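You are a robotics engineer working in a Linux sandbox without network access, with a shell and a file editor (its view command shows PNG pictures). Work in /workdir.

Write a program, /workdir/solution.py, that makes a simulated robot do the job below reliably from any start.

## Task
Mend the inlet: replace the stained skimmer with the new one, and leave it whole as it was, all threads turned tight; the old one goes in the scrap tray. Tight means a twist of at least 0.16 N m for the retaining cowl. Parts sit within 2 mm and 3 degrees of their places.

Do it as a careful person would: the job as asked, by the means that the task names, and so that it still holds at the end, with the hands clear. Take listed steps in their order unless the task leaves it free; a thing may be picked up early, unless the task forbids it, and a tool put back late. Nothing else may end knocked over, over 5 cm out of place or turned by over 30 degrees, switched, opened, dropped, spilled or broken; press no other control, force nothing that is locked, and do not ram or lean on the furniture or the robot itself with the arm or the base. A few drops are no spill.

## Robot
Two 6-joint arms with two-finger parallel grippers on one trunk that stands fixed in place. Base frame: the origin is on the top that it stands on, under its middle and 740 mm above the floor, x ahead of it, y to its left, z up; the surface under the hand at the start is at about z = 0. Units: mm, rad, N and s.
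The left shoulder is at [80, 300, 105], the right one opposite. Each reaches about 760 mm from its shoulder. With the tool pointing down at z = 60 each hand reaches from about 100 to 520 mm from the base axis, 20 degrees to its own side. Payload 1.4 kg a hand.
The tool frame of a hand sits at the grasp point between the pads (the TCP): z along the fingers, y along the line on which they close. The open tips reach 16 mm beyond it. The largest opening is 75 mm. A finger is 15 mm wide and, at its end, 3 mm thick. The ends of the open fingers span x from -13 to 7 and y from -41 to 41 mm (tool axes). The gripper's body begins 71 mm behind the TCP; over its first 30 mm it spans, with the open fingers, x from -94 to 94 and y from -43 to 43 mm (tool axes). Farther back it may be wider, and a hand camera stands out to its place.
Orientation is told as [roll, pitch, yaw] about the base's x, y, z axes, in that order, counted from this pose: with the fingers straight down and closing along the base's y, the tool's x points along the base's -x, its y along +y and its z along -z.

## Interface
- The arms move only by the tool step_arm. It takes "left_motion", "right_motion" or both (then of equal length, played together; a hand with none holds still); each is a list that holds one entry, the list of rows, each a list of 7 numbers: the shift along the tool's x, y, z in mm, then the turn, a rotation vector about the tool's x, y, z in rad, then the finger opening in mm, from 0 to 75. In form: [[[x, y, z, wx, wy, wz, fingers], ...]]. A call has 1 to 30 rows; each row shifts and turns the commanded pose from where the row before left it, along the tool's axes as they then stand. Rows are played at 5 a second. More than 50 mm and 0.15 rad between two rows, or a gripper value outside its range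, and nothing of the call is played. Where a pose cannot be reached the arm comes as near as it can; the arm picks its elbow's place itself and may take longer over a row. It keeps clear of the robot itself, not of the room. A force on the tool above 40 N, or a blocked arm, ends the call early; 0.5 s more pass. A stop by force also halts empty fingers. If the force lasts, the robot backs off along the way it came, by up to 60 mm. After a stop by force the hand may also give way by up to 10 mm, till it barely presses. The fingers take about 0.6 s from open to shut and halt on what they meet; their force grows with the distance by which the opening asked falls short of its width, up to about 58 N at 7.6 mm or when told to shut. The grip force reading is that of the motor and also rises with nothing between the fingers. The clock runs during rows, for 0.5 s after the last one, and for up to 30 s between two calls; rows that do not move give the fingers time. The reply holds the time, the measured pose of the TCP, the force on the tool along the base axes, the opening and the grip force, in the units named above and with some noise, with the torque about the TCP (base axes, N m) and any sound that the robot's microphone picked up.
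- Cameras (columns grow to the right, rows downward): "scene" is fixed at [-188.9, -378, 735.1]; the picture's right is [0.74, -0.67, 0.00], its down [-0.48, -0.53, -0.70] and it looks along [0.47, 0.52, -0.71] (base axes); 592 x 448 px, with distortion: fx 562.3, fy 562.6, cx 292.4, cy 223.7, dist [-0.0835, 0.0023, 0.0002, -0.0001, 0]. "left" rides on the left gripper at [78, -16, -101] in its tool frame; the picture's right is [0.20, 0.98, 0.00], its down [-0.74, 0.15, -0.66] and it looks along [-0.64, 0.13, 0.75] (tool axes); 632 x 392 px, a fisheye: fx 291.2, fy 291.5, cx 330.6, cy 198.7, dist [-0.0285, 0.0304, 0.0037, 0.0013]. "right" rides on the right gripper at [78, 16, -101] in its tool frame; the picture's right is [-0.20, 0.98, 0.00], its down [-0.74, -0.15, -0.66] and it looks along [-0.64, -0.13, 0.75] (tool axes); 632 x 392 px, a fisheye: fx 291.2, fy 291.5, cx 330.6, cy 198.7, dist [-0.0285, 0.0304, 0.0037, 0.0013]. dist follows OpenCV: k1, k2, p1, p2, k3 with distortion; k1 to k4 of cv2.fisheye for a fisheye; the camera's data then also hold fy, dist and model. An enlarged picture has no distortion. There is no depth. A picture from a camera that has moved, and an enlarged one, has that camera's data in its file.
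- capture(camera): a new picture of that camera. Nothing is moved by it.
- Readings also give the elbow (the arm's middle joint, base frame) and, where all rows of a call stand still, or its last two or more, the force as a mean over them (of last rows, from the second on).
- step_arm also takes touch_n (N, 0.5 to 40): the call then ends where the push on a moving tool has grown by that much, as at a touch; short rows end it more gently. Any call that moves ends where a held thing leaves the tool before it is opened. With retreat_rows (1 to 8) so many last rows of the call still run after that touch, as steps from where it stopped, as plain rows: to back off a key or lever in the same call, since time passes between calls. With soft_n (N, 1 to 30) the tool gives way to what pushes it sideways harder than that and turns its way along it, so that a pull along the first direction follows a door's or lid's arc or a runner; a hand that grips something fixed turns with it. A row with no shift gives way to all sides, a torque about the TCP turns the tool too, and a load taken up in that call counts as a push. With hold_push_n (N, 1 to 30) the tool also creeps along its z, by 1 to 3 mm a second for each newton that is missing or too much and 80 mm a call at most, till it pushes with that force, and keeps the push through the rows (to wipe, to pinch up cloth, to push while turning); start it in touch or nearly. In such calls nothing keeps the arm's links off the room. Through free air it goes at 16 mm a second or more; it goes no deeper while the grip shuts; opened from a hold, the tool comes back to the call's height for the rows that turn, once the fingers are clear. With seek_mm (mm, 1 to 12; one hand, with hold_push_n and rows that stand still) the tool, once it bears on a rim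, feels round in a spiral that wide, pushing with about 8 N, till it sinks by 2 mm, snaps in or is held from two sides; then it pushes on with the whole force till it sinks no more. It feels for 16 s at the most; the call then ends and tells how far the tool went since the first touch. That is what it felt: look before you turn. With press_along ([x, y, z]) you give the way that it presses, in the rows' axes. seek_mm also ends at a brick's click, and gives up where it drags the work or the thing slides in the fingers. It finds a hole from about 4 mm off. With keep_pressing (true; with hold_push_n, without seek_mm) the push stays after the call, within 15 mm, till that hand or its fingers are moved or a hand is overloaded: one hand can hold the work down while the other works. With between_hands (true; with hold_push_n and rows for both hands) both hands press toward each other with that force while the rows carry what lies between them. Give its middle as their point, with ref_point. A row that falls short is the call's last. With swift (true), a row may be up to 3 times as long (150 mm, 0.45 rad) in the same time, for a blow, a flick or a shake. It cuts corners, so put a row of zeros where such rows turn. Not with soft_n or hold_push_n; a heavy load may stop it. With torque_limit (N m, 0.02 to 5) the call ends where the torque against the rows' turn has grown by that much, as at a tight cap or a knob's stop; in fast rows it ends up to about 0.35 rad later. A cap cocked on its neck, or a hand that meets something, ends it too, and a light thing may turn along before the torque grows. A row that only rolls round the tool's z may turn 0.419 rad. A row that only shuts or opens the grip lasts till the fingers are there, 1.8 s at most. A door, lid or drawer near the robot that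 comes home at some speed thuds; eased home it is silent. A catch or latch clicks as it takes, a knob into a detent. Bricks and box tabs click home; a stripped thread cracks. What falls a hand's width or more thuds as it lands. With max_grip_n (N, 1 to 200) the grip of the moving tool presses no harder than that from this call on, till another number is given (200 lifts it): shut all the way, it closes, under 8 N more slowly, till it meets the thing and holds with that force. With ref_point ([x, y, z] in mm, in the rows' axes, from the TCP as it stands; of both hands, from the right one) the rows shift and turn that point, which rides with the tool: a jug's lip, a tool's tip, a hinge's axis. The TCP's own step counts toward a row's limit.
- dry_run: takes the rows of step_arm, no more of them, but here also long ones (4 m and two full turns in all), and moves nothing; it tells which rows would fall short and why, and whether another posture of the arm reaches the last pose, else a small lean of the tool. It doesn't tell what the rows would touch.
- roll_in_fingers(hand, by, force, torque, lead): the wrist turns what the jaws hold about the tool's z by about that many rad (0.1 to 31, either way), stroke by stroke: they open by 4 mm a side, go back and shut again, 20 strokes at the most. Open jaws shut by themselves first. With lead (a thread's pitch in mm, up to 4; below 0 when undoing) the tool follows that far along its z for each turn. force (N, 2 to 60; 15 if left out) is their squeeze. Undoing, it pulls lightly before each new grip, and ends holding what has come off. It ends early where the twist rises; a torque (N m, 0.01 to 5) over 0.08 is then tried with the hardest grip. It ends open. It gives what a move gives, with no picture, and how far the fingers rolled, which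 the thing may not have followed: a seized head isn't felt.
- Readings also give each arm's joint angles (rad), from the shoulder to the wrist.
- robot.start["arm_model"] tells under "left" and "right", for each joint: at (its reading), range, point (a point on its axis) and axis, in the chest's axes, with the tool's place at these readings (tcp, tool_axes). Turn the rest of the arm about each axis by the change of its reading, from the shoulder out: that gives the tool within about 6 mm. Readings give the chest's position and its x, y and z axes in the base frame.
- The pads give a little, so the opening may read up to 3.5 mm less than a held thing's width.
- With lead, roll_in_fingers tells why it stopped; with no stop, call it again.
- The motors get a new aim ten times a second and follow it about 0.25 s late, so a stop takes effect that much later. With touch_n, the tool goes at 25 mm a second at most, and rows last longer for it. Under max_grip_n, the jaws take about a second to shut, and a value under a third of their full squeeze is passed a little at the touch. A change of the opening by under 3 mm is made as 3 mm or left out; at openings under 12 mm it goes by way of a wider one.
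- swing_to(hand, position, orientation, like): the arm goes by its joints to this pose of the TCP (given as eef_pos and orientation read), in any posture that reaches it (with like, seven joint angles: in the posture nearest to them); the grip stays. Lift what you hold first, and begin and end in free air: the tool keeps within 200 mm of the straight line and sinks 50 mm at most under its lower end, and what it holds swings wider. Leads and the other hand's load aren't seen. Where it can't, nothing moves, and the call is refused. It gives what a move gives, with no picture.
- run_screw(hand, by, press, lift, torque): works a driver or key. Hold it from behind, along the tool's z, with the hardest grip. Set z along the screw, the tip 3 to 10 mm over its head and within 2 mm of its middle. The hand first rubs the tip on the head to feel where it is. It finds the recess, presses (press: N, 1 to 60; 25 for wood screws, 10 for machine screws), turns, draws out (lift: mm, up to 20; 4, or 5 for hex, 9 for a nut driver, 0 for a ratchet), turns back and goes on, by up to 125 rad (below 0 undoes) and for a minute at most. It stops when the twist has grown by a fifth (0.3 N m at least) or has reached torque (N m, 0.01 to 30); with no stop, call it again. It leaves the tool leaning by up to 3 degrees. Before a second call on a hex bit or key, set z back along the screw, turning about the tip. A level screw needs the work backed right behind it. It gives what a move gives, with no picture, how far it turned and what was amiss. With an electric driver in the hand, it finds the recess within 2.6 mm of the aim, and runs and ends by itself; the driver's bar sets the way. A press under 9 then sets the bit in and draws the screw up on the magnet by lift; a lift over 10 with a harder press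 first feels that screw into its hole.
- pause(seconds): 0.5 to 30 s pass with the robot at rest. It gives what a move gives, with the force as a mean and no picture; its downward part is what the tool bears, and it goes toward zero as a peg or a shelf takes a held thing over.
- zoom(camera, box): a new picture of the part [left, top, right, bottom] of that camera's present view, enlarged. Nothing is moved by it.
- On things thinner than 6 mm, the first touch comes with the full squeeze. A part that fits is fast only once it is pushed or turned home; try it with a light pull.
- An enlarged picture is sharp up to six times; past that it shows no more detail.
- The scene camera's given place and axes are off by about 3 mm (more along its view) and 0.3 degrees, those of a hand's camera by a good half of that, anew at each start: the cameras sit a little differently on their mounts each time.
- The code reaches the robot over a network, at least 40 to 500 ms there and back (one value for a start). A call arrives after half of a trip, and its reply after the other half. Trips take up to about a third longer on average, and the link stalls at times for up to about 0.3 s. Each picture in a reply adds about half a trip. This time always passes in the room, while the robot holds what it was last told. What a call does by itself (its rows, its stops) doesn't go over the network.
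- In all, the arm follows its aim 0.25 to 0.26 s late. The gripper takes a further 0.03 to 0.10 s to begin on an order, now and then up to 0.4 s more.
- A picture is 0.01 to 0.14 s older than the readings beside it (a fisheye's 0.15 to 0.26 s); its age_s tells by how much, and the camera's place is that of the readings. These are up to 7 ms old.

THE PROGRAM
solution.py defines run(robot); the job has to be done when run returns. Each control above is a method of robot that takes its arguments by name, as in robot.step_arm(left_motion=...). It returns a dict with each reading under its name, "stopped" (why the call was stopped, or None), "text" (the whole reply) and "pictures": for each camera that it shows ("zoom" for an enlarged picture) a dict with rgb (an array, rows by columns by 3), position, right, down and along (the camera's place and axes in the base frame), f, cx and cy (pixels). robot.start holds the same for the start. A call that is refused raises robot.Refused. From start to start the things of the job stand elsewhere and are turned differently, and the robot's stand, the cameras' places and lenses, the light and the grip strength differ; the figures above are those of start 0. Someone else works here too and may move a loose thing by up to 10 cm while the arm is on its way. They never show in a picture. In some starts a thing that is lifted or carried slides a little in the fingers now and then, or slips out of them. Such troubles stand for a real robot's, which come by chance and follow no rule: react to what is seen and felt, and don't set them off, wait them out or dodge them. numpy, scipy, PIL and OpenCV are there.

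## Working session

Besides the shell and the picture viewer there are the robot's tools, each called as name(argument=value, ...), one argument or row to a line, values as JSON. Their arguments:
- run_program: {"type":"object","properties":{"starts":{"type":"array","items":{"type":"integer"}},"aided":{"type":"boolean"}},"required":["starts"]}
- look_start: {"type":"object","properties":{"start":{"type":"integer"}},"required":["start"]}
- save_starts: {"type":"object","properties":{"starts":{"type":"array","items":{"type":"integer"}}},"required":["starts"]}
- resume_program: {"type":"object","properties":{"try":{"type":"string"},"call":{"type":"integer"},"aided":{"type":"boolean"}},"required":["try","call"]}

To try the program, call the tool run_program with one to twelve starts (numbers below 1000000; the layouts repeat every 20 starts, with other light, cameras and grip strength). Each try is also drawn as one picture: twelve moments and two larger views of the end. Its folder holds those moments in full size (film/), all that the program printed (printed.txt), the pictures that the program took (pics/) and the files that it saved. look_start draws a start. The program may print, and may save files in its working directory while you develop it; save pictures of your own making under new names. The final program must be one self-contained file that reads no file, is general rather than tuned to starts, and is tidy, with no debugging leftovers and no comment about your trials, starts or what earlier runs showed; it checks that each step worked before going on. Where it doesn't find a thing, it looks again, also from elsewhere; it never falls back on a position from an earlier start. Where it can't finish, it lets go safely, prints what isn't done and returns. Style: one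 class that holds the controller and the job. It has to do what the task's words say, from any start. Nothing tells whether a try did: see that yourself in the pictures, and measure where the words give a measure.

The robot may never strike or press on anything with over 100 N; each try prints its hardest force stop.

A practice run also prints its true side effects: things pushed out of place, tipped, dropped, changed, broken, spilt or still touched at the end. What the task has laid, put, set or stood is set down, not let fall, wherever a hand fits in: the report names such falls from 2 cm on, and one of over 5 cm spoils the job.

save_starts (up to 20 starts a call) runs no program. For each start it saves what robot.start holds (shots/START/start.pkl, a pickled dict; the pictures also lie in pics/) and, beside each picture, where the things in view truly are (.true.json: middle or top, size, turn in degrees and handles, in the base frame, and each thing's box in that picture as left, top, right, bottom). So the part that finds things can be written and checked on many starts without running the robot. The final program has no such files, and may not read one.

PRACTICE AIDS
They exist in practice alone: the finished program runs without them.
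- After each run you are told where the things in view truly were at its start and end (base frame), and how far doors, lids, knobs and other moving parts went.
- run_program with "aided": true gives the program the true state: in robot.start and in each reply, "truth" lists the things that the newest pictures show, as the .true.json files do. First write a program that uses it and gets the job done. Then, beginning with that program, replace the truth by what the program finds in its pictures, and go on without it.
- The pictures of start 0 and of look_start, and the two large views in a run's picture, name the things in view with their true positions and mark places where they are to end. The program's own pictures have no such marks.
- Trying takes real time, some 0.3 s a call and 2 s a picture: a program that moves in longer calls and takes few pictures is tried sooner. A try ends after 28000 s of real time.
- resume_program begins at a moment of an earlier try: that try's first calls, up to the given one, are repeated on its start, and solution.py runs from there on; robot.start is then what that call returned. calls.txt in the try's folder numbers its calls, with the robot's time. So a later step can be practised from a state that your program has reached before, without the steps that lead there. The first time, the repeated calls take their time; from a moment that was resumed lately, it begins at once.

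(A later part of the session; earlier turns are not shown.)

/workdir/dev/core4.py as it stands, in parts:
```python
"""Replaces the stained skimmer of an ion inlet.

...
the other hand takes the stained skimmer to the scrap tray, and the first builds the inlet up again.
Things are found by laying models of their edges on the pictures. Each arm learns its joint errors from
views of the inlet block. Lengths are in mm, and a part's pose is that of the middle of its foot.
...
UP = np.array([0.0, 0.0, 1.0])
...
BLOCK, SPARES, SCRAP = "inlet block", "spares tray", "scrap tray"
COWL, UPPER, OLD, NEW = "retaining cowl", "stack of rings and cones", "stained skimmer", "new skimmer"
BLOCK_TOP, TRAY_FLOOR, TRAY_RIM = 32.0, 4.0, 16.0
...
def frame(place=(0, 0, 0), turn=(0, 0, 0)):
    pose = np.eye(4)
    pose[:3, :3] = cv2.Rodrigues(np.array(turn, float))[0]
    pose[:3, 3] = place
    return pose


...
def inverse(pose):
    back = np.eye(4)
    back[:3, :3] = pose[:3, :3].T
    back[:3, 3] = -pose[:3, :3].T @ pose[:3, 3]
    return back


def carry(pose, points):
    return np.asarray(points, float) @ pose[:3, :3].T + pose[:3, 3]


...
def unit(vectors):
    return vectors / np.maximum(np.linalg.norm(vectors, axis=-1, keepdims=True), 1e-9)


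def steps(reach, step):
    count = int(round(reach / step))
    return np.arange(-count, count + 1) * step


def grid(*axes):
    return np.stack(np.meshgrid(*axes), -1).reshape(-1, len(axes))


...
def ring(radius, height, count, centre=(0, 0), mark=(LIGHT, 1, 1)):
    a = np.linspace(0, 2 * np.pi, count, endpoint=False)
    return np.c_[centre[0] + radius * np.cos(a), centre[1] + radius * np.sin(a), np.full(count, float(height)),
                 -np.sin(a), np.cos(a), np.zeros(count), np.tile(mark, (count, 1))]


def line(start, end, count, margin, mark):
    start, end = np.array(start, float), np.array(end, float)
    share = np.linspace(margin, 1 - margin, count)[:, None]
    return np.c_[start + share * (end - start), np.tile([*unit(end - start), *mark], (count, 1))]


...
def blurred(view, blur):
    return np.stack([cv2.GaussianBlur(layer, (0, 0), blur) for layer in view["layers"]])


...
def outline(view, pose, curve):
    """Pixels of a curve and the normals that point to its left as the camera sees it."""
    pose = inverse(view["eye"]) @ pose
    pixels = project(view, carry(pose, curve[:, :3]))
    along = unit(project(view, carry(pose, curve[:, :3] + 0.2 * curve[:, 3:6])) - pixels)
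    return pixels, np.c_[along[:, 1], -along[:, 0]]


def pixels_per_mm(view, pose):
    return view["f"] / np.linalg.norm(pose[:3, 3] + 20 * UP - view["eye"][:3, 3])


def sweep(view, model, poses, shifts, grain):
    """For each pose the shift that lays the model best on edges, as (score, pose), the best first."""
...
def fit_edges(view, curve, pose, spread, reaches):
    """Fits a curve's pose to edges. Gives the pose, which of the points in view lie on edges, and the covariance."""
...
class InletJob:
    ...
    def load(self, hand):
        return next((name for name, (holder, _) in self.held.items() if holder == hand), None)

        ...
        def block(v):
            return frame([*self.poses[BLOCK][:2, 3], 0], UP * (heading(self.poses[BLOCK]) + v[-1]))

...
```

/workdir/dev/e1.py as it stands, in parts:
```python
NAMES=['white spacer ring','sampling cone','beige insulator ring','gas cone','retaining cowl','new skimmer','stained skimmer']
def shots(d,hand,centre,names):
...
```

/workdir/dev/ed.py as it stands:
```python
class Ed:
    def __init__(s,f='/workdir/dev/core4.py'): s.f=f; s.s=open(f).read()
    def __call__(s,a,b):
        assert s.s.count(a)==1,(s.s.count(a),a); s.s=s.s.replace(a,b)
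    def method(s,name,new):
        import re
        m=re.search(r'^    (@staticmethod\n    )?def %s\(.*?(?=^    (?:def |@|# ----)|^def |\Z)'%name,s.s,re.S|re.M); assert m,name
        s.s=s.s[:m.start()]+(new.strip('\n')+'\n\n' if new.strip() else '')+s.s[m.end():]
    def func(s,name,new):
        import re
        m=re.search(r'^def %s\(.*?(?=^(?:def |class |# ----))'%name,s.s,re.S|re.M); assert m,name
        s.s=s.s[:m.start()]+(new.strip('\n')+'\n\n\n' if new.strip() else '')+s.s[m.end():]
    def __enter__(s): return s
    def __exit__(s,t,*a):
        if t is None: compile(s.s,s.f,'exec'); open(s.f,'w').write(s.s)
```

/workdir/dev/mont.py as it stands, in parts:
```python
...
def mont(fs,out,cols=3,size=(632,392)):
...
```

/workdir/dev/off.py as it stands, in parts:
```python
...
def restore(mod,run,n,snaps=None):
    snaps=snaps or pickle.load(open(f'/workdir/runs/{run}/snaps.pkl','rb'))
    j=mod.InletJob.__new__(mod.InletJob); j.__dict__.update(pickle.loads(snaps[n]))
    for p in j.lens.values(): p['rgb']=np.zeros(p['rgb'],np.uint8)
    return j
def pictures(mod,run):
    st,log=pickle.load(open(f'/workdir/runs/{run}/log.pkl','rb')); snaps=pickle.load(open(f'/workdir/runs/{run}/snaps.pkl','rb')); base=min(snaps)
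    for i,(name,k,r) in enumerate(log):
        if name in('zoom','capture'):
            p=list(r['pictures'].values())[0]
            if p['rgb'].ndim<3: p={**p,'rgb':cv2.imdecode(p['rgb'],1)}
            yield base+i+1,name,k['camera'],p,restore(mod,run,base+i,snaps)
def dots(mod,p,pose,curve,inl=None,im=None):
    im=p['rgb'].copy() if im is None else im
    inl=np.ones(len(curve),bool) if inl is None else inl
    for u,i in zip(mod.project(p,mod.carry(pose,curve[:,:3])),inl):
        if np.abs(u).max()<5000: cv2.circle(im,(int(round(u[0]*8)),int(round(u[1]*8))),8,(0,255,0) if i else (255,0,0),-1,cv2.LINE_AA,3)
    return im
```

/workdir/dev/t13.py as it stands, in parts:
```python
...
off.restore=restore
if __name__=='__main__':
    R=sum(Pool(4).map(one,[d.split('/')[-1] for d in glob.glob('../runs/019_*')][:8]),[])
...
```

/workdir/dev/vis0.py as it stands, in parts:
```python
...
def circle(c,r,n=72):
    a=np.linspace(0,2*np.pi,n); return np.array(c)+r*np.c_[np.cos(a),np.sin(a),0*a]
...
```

View /workdir/pics/m.png

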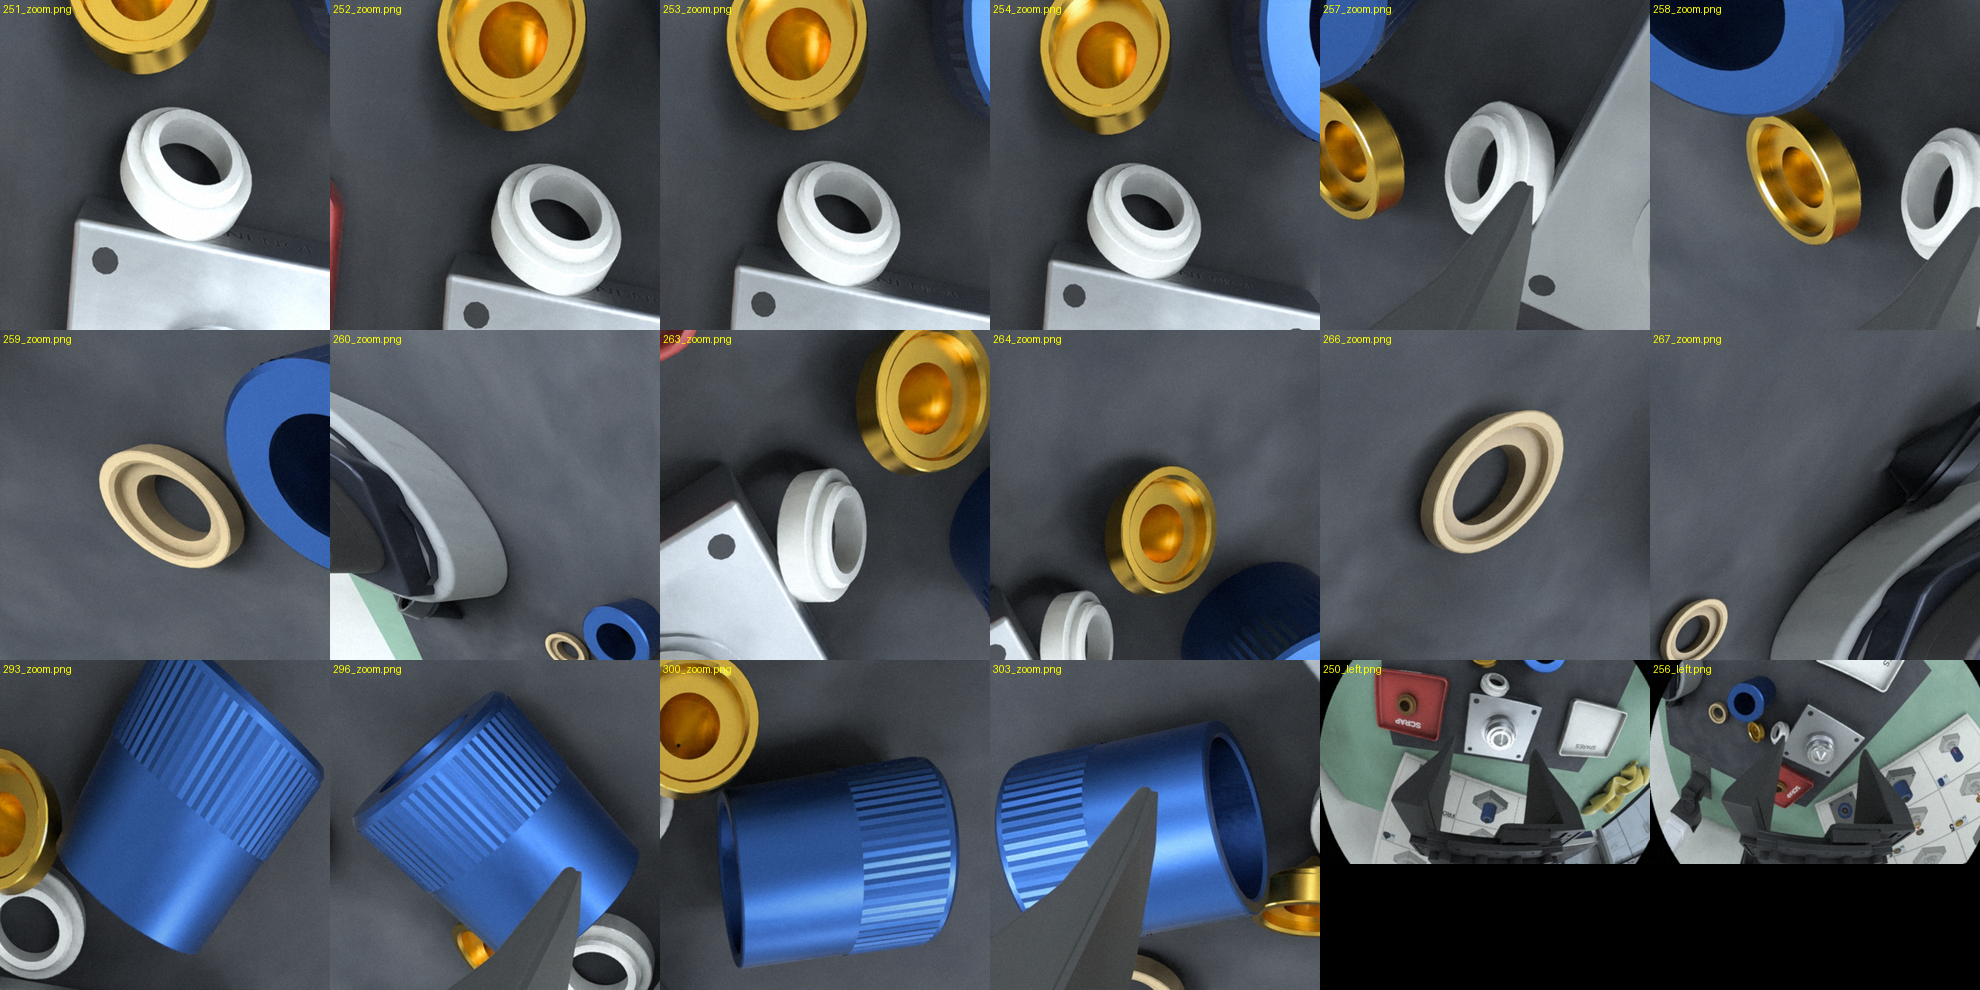

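```bash
cd /workdir/dev; cp core4.py core5.py; sed -i 's#core4.py#core5.py#' ed.py; cat > p1.py <<'EOF'
from ed import Ed
with Ed() as rep:
    a=rep.s.index('BLOCK, SPARES, SCRAP = '); b=rep.s.index('# ---- poses')
    rep.s=rep.s[:a]+'''BLOCK, SPARES, SCRAP = "inlet block", "spares tray", "scrap tray"
COWL, OLD, NEW = "retaining cowl", "stained skimmer", "new skimmer"
STACK = SPACER, SAMPLER, INSULATOR, GAS = "spacer ring", "sampling cone", "insulator ring", "gas cone"
BLOCK_TOP, TRAY_FLOOR, TRAY_RIM, FLANGE = 32.0, 4.0, 16.0, 9.0
BOSS_TIERS = [(27, 36), (22, 44), (15, 48)]
THREAD_PITCH, THREAD_LENGTH = 1.5, 4.5
TURNING_GRIP = 30.0
LIGHT, BLUE, RED = range(3)
NEAR, ALL, FAR = 1, 0, -1

# Round edges of an upright piece: radius, height, the side that shows, picture layer, sign of the step inward (0: either).
RING_EDGES = [(18.8, 8.7, ALL, LIGHT, 0), (15.1, 9, NEAR, LIGHT, 0), (15.1, 11.6, NEAR, LIGHT, 0),
              (13.85, 12.8, ALL, LIGHT, 0), (10.05, 12.9, ALL, LIGHT, 0)]
GAS_EDGES = [(19, 7.9, NEAR, LIGHT, 1), (19, 8.5, FAR, LIGHT, 0), (15.1, 11.25, NEAR, LIGHT, 1),
             (13.85, 12.55, NEAR, LIGHT, -1), (2.4, 28.5, ALL, BLUE, -1)]
COWL_EDGES = [(26.75, 55.6, NEAR, LIGHT, 0), (26.1, 56.4, FAR, BLUE, 1), (25.2, 57, NEAR, LIGHT, 0), (15.7, 57, ALL, LIGHT, 0)]
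JOINT_EDGES = {SAMPLER: [(18.9, 0, NEAR, BLUE, -1)], INSULATOR: [(19, -0.1, NEAR, BLUE, 1)],
               GAS: [(18.9, 0.1, NEAR, BLUE, 1), (19, -0.1, NEAR, LIGHT, -1)]}
# Shapes: the section as (radius, height) corners, the edges above the foot, and (radius, top) of enclosing cylinders.
COLLAR = [(15.5, 4), (15.5, 0), (19, 0), (19, 8.7), (15, 9), (14.4, 12.7)]
RING = dict(section=[(10, 4), *COLLAR, (10, 13)], edges=RING_EDGES, tiers=[(19, 13)])
CONE = dict(section=[(0, 20), (10, 4), *COLLAR, (10, 13), (0, 22.5)], edges=[*RING_EDGES, (0.8, 21.9, ALL, LIGHT, -1)], tiers=[(19, 13), (8, 22)])
NOZZLE = dict(section=[(1.5, 28), (12.3, 9), (12.3, 4), *COLLAR, (2.4, 28.5)], edges=GAS_EDGES, tiers=[(19, 13), (10, 29)])
CUP = dict(section=[(15.7, 50), (22.5, 50), (22.5, 0), (27, 0), (27, 56), (15.7, 57)], edges=COWL_EDGES, tiers=[(27, 57)])
# Seat is the height of a piece's foot on the block. Its colour stands out in a picture layer with a sign, and lies in a range of blue.
PIECES = {
    OLD: dict(CONE, seat=44.0, contrast=(BLUE, -1), blue=(-9, -0.33), grasp=18.0),
    NEW: dict(CONE, seat=44.0, contrast=(LIGHT, 1), blue=(-0.33, 0.4), opening=48.0),
    SPACER: dict(RING, seat=53.0, contrast=(LIGHT, 1), blue=(-0.3, 0.4)),
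    SAMPLER: dict(CONE, seat=62.0, contrast=(BLUE, -1), blue=(-9, -0.5)),
    INSULATOR: dict(RING, seat=71.0, contrast=(BLUE, -1), blue=(-0.8, -0.1)),
    GAS: dict(NOZZLE, seat=80.0, contrast=(LIGHT, -1), blue=(-0.3, 0.4)),
    COWL: dict(CUP, seat=36.0, contrast=(BLUE, 1), blue=(0.3, 9), grasp=22.0, opening=70.0),
}


def stacked(pieces):
    """Describes pieces that stand on one another and are handled as one part.

    Grasp is the height of the TCP over its foot, and opening that of the fingers that go round it.
    """
    lowest, top, rise = PIECES[pieces[0]], PIECES[pieces[-1]], FLANGE * (len(pieces) - 1)
    edges = [(27, 0, NEAR, BLUE, 1) if pieces == (COWL,) else (19, 0, NEAR, LIGHT, 0)]
    for number, piece in enumerate(pieces):
        own = (JOINT_EDGES[piece] if number else []) + (top["edges"] if piece == pieces[-1] else [])
        edges += [(radius, height + FLANGE * number, *mark) for radius, height, *mark in own]
    solid = np.zeros((256, 128), np.uint8)
    for number, piece in enumerate(pieces):
        cv2.fillPoly(solid, [np.rint(4 * (np.array(PIECES[piece]["section"]) + [0, 2 + FLANGE * number])).astype(np.int32)], 1)
    return dict({"grasp": 17.5, "opening": 54.0}, **dict(lowest, pieces=pieces, edges=edges, solid=cv2.erode(solid, np.ones((5, 5))) > 0,
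                                                       tiers=[(radius, height + rise) for radius, height in top["tiers"]]))


RUNS = [STACK[first:last] for first in range(4) for last in range(4, first, -1)]
PARTS = {" + ".join(pieces): stacked(pieces) for pieces in [(OLD,), (NEW,), *RUNS, (COWL,)]}
UPPER = " + ".join(STACK)


'''+rep.s[b:]
    rep('PARTS[name]["rings"]','PARTS[name]["edges"]')
    rep('def behind_cylinder(','''def passes_through(name, points, eye, way=1):
    """For each point, whether the ray from it toward the eye (or away from it) passes through a part."""
    rays = points[:, None] + way * np.arange(1.0, 60, 1.5)[:, None] * unit(eye - points)[:, None]
    rows, columns = 4 * (rays[..., 2] + 2), 4 * np.hypot(rays[..., 0], rays[..., 1])
    return PARTS[name]["solid"][np.clip(rows, 0, 255).astype(int), np.clip(columns, 0, 127).astype(int)].any(1)


def edges_from_any_side(name, eye):
    """The corners and sides of a single piece that show from the point eye. Its outline has the piece's contrast."""
    section, mark = PIECES[name]["section"], (LIGHT, 0, 1)
    pieces = [ring(radius, height, int(1.7 * radius), mark=mark) for radius, height in section if radius > 1]
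    for (radius, height), (next_radius, next_height) in zip(section, section[1:]):
        if next_height > height + 5:
            cosine = (radius + (next_radius - radius) * (eye[2] - height) / (next_height - height)) / (np.hypot(*eye[:2]) + 1e-9)
            for angle in np.arctan2(eye[1], eye[0]) + np.arccos([cosine] if abs(cosine) < 1 else []) * [[1], [-1]]:
                ends = carry(frame(turn=UP * angle.sum()), [[radius, 0, height], [next_radius, 0, next_height]])
                pieces += [line(*ends, int((next_height - height) / 3), 0.15, mark)] * len(angle)
    if name == COWL:
        pieces += [line(point, point + 18 * UP, 2, 0.1, mark) for point in ring(27, 34, 24)[:, :3]]
    curve = np.vstack(pieces)
    curve = curve[~passes_through(name, curve[:, :3], eye)]
    rim = ~passes_through(name, curve[:, :3], eye, -1) & (np.hypot(curve[:, 0], curve[:, 1]) > (25 if name == COWL else 10.5))
    inward = np.sign((np.cross(eye - curve[:, :3], curve[:, 3:6]) * (middle(name) - curve[:, :3])).sum(1))
    layer, sign = PIECES[name]["contrast"]
    curve[rim, 6], curve[rim, 7] = layer, inward[rim] * sign * (layer != LIGHT)
    return curve


def middle(name):
    return UP * PARTS[name]["tiers"][0][1] / 2


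def behind_cylinder(''')
EOF
python3 p1.py; cat > t14.py <<'EOF'
import sys,time; from off import *; import core5 as M; from core5 import *; import mont
def sphere(n):
    k=np.arange(n)+.5; t=np.arccos(1-2*k/n); a=k*2.39996
    return np.c_[-np.sin(a)*t,np.cos(a)*t,0*t]
def any_pose(view,name,centre,reach=12.):
    model=lambda pose: edges_from_any_side(name,carry(inverse(pose),view['eye'][:3,3]))
    poses=[frame(centre,t)@frame(-middle(name)) for t in sphere(400)]
    along=unit(centre-view['eye'][:3,3]); across=unit(np.cross(along,view['eye'][:3,1]))
    shifts=grid(steps(reach,1.2),steps(reach,1.2))@np.array([across,np.cross(along,across)])
    out=[]
    for sc,pose in sweep(view,model,poses,shifts,1.2)[:10]:
        for reaches in ((2.5,1.5),(1.0,0.5,0)):
            pose,oe,cov=fit_edges(view,model(pose),pose,np.array([4,4,4,.12,.12,1e-4]),np.array(reaches)*pixels_per_mm(view,pose))
        s2=sweep(view,model,[pose],np.zeros((1,3)),0.6)[0][0]
        out.append((s2,oe.mean(),sc,pose))
    out.sort(key=lambda x:-x[0])
    return out,model
TN={'white spacer ring':SPACER,'sampling cone':SAMPLER,'beige insulator ring':INSULATOR,'gas cone':GAS,'retaining cowl':COWL,'new skimmer':NEW,'stained skimmer':OLD}
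def items(run):
    st,log=pickle.load(open(f'/workdir/runs/{run}/log.pkl','rb')); base=min(pickle.load(open(f'/workdir/runs/{run}/snaps.pkl','rb')))
    zo={int(l.split()[0][1:]):l.split('zoom on ')[1].strip() for l in open(f'/workdir/runs/{run}/dev.txt') if 'zoom on' in l}
    truth={}
    for n,kind,cam,p,j in pictures(M,run):
        for t in log[n-base-1][2].get('truth',[]): truth[t['name']]=t
        view=j.__class__.view.__get__(j)
        j.call=lambda name,**k:{'pictures':{'zoom':p,cam:p}}
        yield n,kind,cam,j,j.view(cam),zo.get(n),dict(truth)
if __name__=='__main__':
  ims=[]
  for run in sys.argv[1:]:
    for n,kind,cam,j,v,z,truth in items(run):
        if z:
            t=truth[z]; name=TN[z]; t0=time.time()
            out,model=any_pose(v,name,np.array(t['centre'])+[3,-3,0])
            s2,sh,sc,pose=out[0]; c=carry(pose,UP*PIECES[name]['tiers'][-1][1]/2)
            print(run,n,name,'score %.2f share %.2f coarse %.2f'%(s2,sh,sc),'d',(c-t['centre']).round(),'tilt %.0f true %d'%(np.degrees(np.arccos(pose[2,2])),t['tilt']),'others',[(round(o[0],2),round(np.degrees(np.arccos(o[3][2,2])))) for o in out[1:] if o[3][:3,2]@pose[:3,2]<.95][:2],'%.1fs'%(time.time()-t0))
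            im=dots(M,v,inverse(v['eye'])@pose,model(pose)); f='/tmp/o_%s_%d.jpg'%(run[:3],n); cv2.imwrite(f,im[...,::-1]); ims.append(f)
  mont.mont(ims,'/workdir/pics/m.png',8,(245,245))
EOF
python3 t14.py 021_start40 022_start40
```

```text
021_start40 214 spacer ring score 0.63 share 0.32 coarse 0.71 d [-3.  4.  0.] tilt 144 true 146 others [(np.float64(0.63), 36), (np.float64(0.62), 35)] 3.8s
021_start40 215 sampling cone score 0.47 share 0.24 coarse 0.59 d [-3.  2. -4.] tilt 114 true 146 others [(np.float64(0.47), 38), (np.float64(0.46), 125)] 3.8s
021_start40 216 insulator ring score 0.01 share 0.00 coarse 0.01 d [18. -6. -4.] tilt 20 true 0 others [(np.float64(0.01), 81), (np.float64(0.01), 118)] 2.9s
021_start40 217 gas cone score 0.00 share 0.00 coarse 0.00 d [ 9. 14.  7.] tilt 4 true 128 others [(np.float64(0.0), 18)] 2.8s
021_start40 220 spacer ring score 0.51 share 0.20 coarse 0.63 d [  9.   8. -12.] tilt 95 true 146 others [(np.float64(0.48), 91), (np.float64(0.48), 76)] 3.7s
021_start40 221 sampling cone score 0.49 share 0.36 coarse 0.63 d [-7.  3. 11.] tilt 63 true 146 others [(np.float64(0.45), 102), (np.float64(0.43), 80)] 3.9s
021_start40 222 insulator ring score 0.64 share 0.47 coarse 0.77 d [-2.  4.  0.] tilt 5 true 0 others [(np.float64(0.62), 151), (np.float64(0.58), 36)] 3.9s
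021_start40 223 gas cone score 0.75 share 0.61 coarse 0.74 d [-4.  1. -2.] tilt 129 true 128 others [(np.float64(0.67), 145), (np.float64(0.63), 148)] 4.0s
021_start40 226 spacer ring score 0.72 share 0.45 coarse 0.73 d [-2.  5.  1.] tilt 146 true 146 others [(np.float64(0.67), 36), (np.float64(0.67), 36)] 3.7s
021_start40 227 sampling cone score 0.54 share 0.31 coarse 0.60 d [-1.  6. -1.] tilt 151 true 146 others [(np.float64(0.48), 171), (np.float64(0.48), 156)] 3.9s
021_start40 228 insulator ring score 0.71 share 0.46 coarse 0.77 d [-1.  4.  1.] tilt 5 true 0 others [(np.float64(0.7), 180), (np.float64(0.55), 175)] 3.6s
021_start40 229 gas cone score 0.69 share 0.53 coarse 0.69 d [-3.  4. -2.] tilt 126 true 128 others [(np.float64(0.52), 62), (np.float64(0.45), 125)] 3.7s
021_start40 232 spacer ring score 0.56 share 0.28 coarse 0.69 d [2. 3. 1.] tilt 130 true 146 others [(np.float64(0.53), 145), (np.float64(0.52), 137)] 3.6s
021_start40 233 sampling cone score 0.49 share 0.34 coarse 0.59 d [-8.  3. -8.] tilt 149 true 146 others [(np.float64(0.45), 108), (np.float64(0.43), 112)] 3.9s
021_start40 234 insulator ring score 0.50 share 0.30 coarse 0.58 d [-1.  4.  2.] tilt 3 true 0 others [(np.float64(0.44), 49), (np.float64(0.42), 55)] 3.9s
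021_start40 235 gas cone score 0.42 share 0.20 coarse 0.53 d [-6.  3. -9.] tilt 75 true 128 others [(np.float64(0.4), 67), (np.float64(0.39), 110)] 4.0s
022_start40 215 spacer ring score 0.61 share 0.47 coarse 0.67 d [-1.  6. -0.] tilt 57 true 57 others [(np.float64(0.55), 123), (np.float64(0.53), 105)] 3.8s
022_start40 216 sampling cone score 0.52 share 0.63 coarse 0.63 d [-1.  5. -3.] tilt 148 true 146 others [(np.float64(0.49), 136), (np.float64(0.48), 13)] 2.9s
022_start40 217 insulator ring score 0.00 share 0.00 coarse 0.00 d [12. 11. -5.] tilt 4 true 180 others [(np.float64(0.0), 18)] 2.4s
022_start40 218 gas cone score 0.00 share 0.00 coarse 0.00 d [ 9. 11.  0.] tilt 4 true 128 others [(np.float64(0.0), 18)] 3.0s
022_start40 221 spacer ring score 0.50 share 0.32 coarse 0.54 d [-11.  -2.  -4.] tilt 85 true 57 others [(np.float64(0.45), 61), (np.float64(0.43), 64)] 3.6s
022_start40 222 sampling cone score 0.83 share 0.42 coarse 0.88 d [-3.  1. -6.] tilt 148 true 146 others [(np.float64(0.72), 34), (np.float64(0.7), 39)] 2.9s
022_start40 223 insulator ring score 0.63 share 0.56 coarse 0.75 d [-2.  5.  1.] tilt 180 true 180 others [(np.float64(0.61), 0), (np.float64(0.54), 138)] 2.9s
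022_start40 224 gas cone score 0.57 share 0.48 coarse 0.57 d [ 5.  6. -3.] tilt 114 true 128 others [(np.float64(0.55), 88), (np.float64(0.53), 68)] 2.2s
022_start40 227 spacer ring score 0.71 share 0.52 coarse 0.79 d [-2.  6. -1.] tilt 56 true 57 others [(np.float64(0.61), 95), (np.float64(0.56), 125)] 2.4s
022_start40 228 sampling cone score 0.84 share 0.51 coarse 0.85 d [-2.  6. -4.] tilt 147 true 146 others [(np.float64(0.72), 115), (np.float64(0.72), 33)] 2.5s
022_start40 229 insulator ring score 0.61 share 0.55 coarse 0.74 d [-2.  4.  1.] tilt 180 true 180 others [(np.float64(0.58), 31), (np.float64(0.58), 31)] 2.4s
022_start40 230 gas cone score 0.43 share 0.45 coarse 0.47 d [ 6.  4. -8.] tilt 119 true 128 others [(np.float64(0.4), 79), (np.float64(0.39), 47)] 2.5s
022_start40 233 spacer ring score 0.54 share 0.60 coarse 0.59 d [ 9. 10. 15.] tilt 62 true 57 others [(np.float64(0.43), 82), (np.float64(0.41), 85)] 3.3s
022_start40 234 sampling cone score 0.41 share 0.26 coarse 0.50 d [-11.  -0. -13.] tilt 82 true 146 others [(np.float64(0.4), 105), (np.float64(0.39), 75)] 2.6s
022_start40 235 insulator ring score 0.00 share 0.00 coarse 0.00 d [  6. -19.   5.] tilt 4 true 180 others [(np.float64(0.0), 18)] 2.9s
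022_start40 236 gas cone score 0.00 share 0.00 coarse 0.00 d [  6. -19.  13.] tilt 4 true 128 others [(np.float64(0.0), 18)] 2.9s
022_start40 255 retaining cowl score 0.71 share 0.48 coarse 0.73 d [-0.  6. -2.] tilt 90 true 90 others [(np.float64(0.58), 95), (np.float64(0.56), 89)] 4.4s
022_start40 258 retaining cowl score 0.70 share 0.58 coarse 0.70 d [-3.  5. -1.] tilt 89 true 90 others [(np.float64(0.57), 91), (np.float64(0.52), 82)] 3.9s
022_start40 261 retaining cowl score 0.79 share 0.47 coarse 0.78 d [-1.  6. -1.] tilt 90 true 90 others [(np.float64(0.72), 90), (np.float64(0.63), 100)] 5.6s
022_start40 264 retaining cowl score 0.71 share 0.60 coarse 0.71 d [-3.  5. -2.] tilt 90 true 90 others [(np.float64(0.6), 90), (np.float64(0.49), 107)] 4.8s
```

View /workdir/pics/m.png

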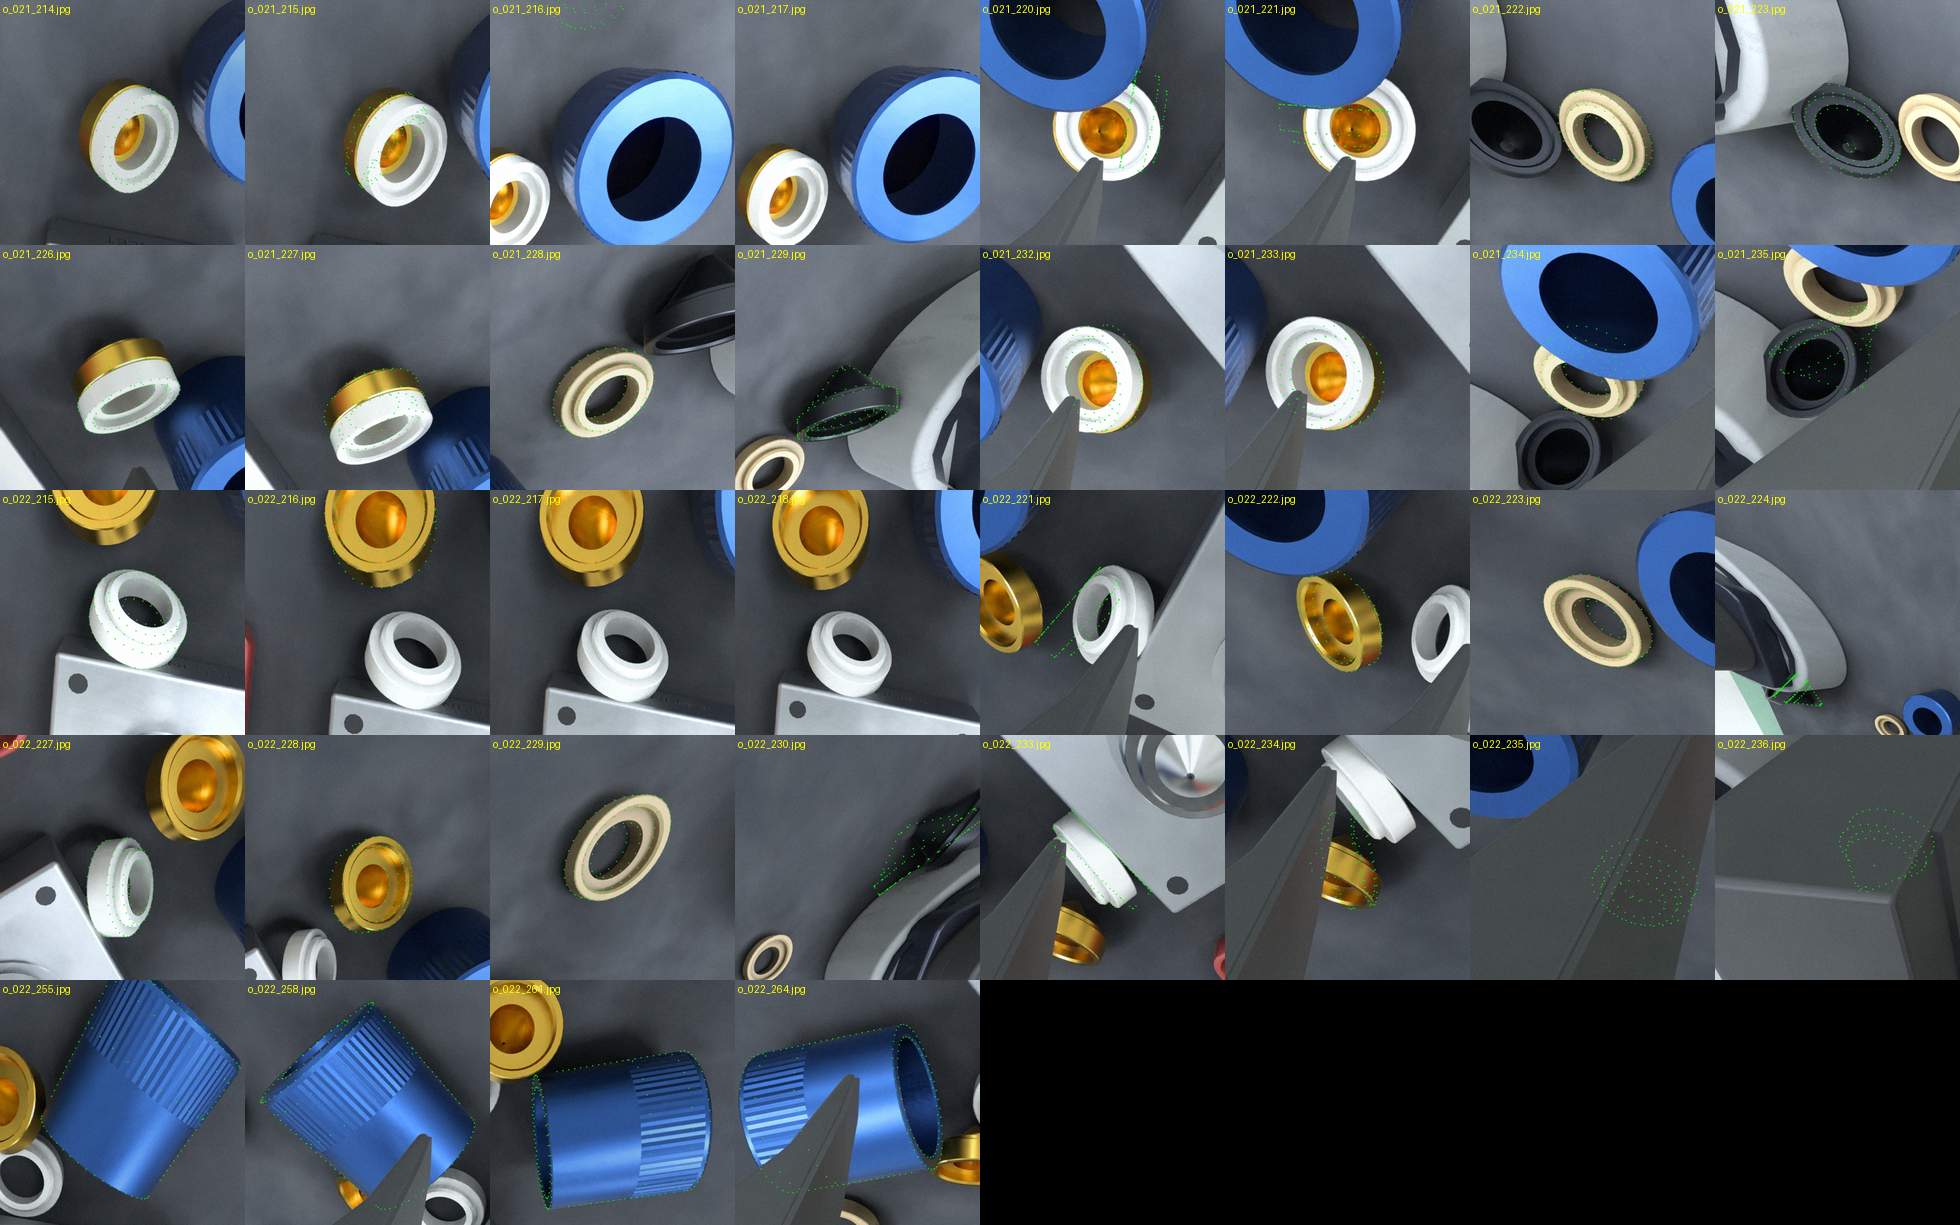

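```bash
cd /workdir/dev; python3 -c "
import cv2,numpy as np
fs=[('022_start40/pics/266_zoom.png',.47,.47),('022_start40/pics/264_zoom.png',.53,.61),('021_start40/pics/268_zoom.png',.43,.54),('021_start40/pics/259_zoom.png',.55,.53),('021_start40/pics/264_zoom.png',.46,.6),('022_start40/pics/251_zoom.png',.56,.52)]
o=[]
for f,x,y in fs:
    im=cv2.imread('../runs/'+f); h,w=im.shape[:2]; print(h,w); r=int(.27*w); x=int(x*w); y=int(y*h)
    c=im[max(0,y-r):y+r,max(0,x-r):x+r]
    if '259' in f: c=np.clip(c*2.2,0,255).astype(np.uint8)
    o.append(cv2.resize(c,(560,560),interpolation=cv2.INTER_CUBIC))
cv2.imwrite('/workdir/pics/m.png',np.vstack([np.hstack(o[:3]),np.hstack(o[3:])]))
"
```

```text
632 632
632 632
632 632
632 632
632 632
632 632
```

View /workdir/pics/m.png

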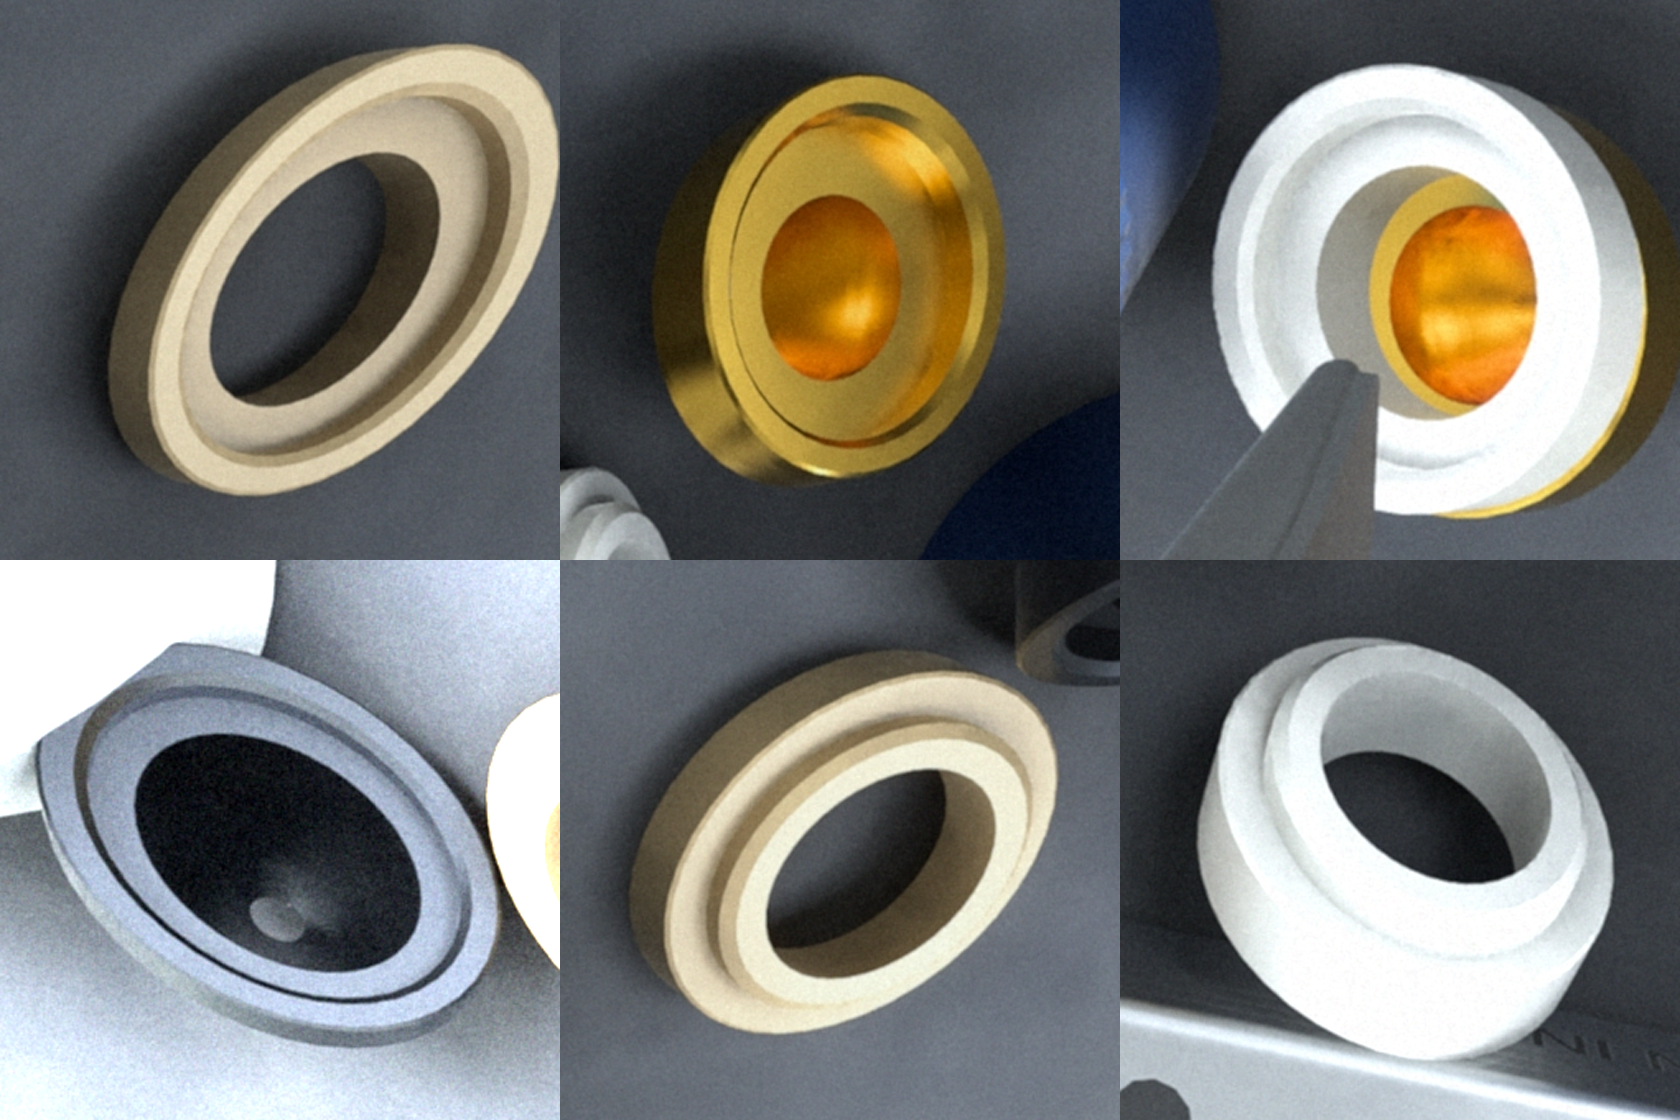

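```bash
cd /workdir/dev; cat > t15.py <<'EOF'
from t14 import *
import t14
good={'021_start40':[214,222,223,226,228,229],'022_start40':[215,222,223,227,228,229,255,258,261,264]}
data=[]
for run,ns in good.items():
    for n,kind,cam,j,v,z,truth in items(run):
        if z and n in ns:
            name=TN[z]; out,model=any_pose(v,name,np.array(truth[z]['centre'])+[0,3,0]); data.append((run,n,name,v,out[0][3]))
pickle.dump(data,open('/tmp/good.pkl','wb'))
EOF
python3 t15.py; cat > t16.py <<'EOF'
from t14 import *
data=pickle.load(open('/tmp/good.pkl','rb'))
# response map over (r,z) of visible rings, to read the section off
def refine(v,name,pose):
    model=lambda p: edges_from_any_side(name,carry(inverse(p),v['eye'][:3,3]))
    for _ in range(2):
        pose,oe,_c=fit_edges(v,model(pose),pose,np.array([4,4,6,.12,.12,1e-4]),np.array((1.0,0.5,0))*pixels_per_mm(v,pose))
    return pose
maps={}
for run,n,name,v,pose in data:
    pose=refine(v,name,pose); eye=carry(inverse(pose),v['eye'][:3,3]); L=blurred(v,1.0)
    R=np.arange(0,29,.2) if name==COWL else np.arange(6,21,.125); Z=np.arange(-2,60,.4) if name==COWL else np.arange(-2,15,.125)
    m=np.zeros((len(Z),len(R)))
    g=np.stack(np.gradient(L,axis=(1,2)))
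    for i,z in enumerate(Z):
        c=np.vstack([ring(r,z,60) for r in R]); px,nm=outline(v,pose,c)
        s=np.hypot(*[sum(map_coordinates(g[1-a,l],[px[:,1],px[:,0]],order=1)*nm[:,a] for a in (0,1)) for l in (0,1)])
        m[i]=np.tanh(s/0.05).reshape(len(R),60).mean(1)
    m=cv2.resize((255*np.clip(m/.75,0,1)**2).astype(np.uint8),(480,544),interpolation=cv2.INTER_LINEAR)[::-1]; m=cv2.cvtColor(np.ascontiguousarray(m),cv2.COLOR_GRAY2BGR)
    for r,z in PIECES[name]['section']: cv2.circle(m,(int((r-R[0]+(R[1]-R[0])/2)/(R[1]-R[0])/len(R)*480),int(543-(z-Z[0]+(Z[1]-Z[0])/2)/(Z[1]-Z[0])/len(Z)*544)),3,(0,0,255),-1)
    cv2.imwrite('/tmp/rz_%s_%s_%d.png'%(name[:3],run[:3],n),m); maps[run,n]='/tmp/rz_%s_%s_%d.png'%(name[:3],run[:3],n)
mont.mont(list(maps.values()),'/workdir/pics/m.png',6,(320,362))
EOF
python3 t16.py
```

```text
(no output)
```

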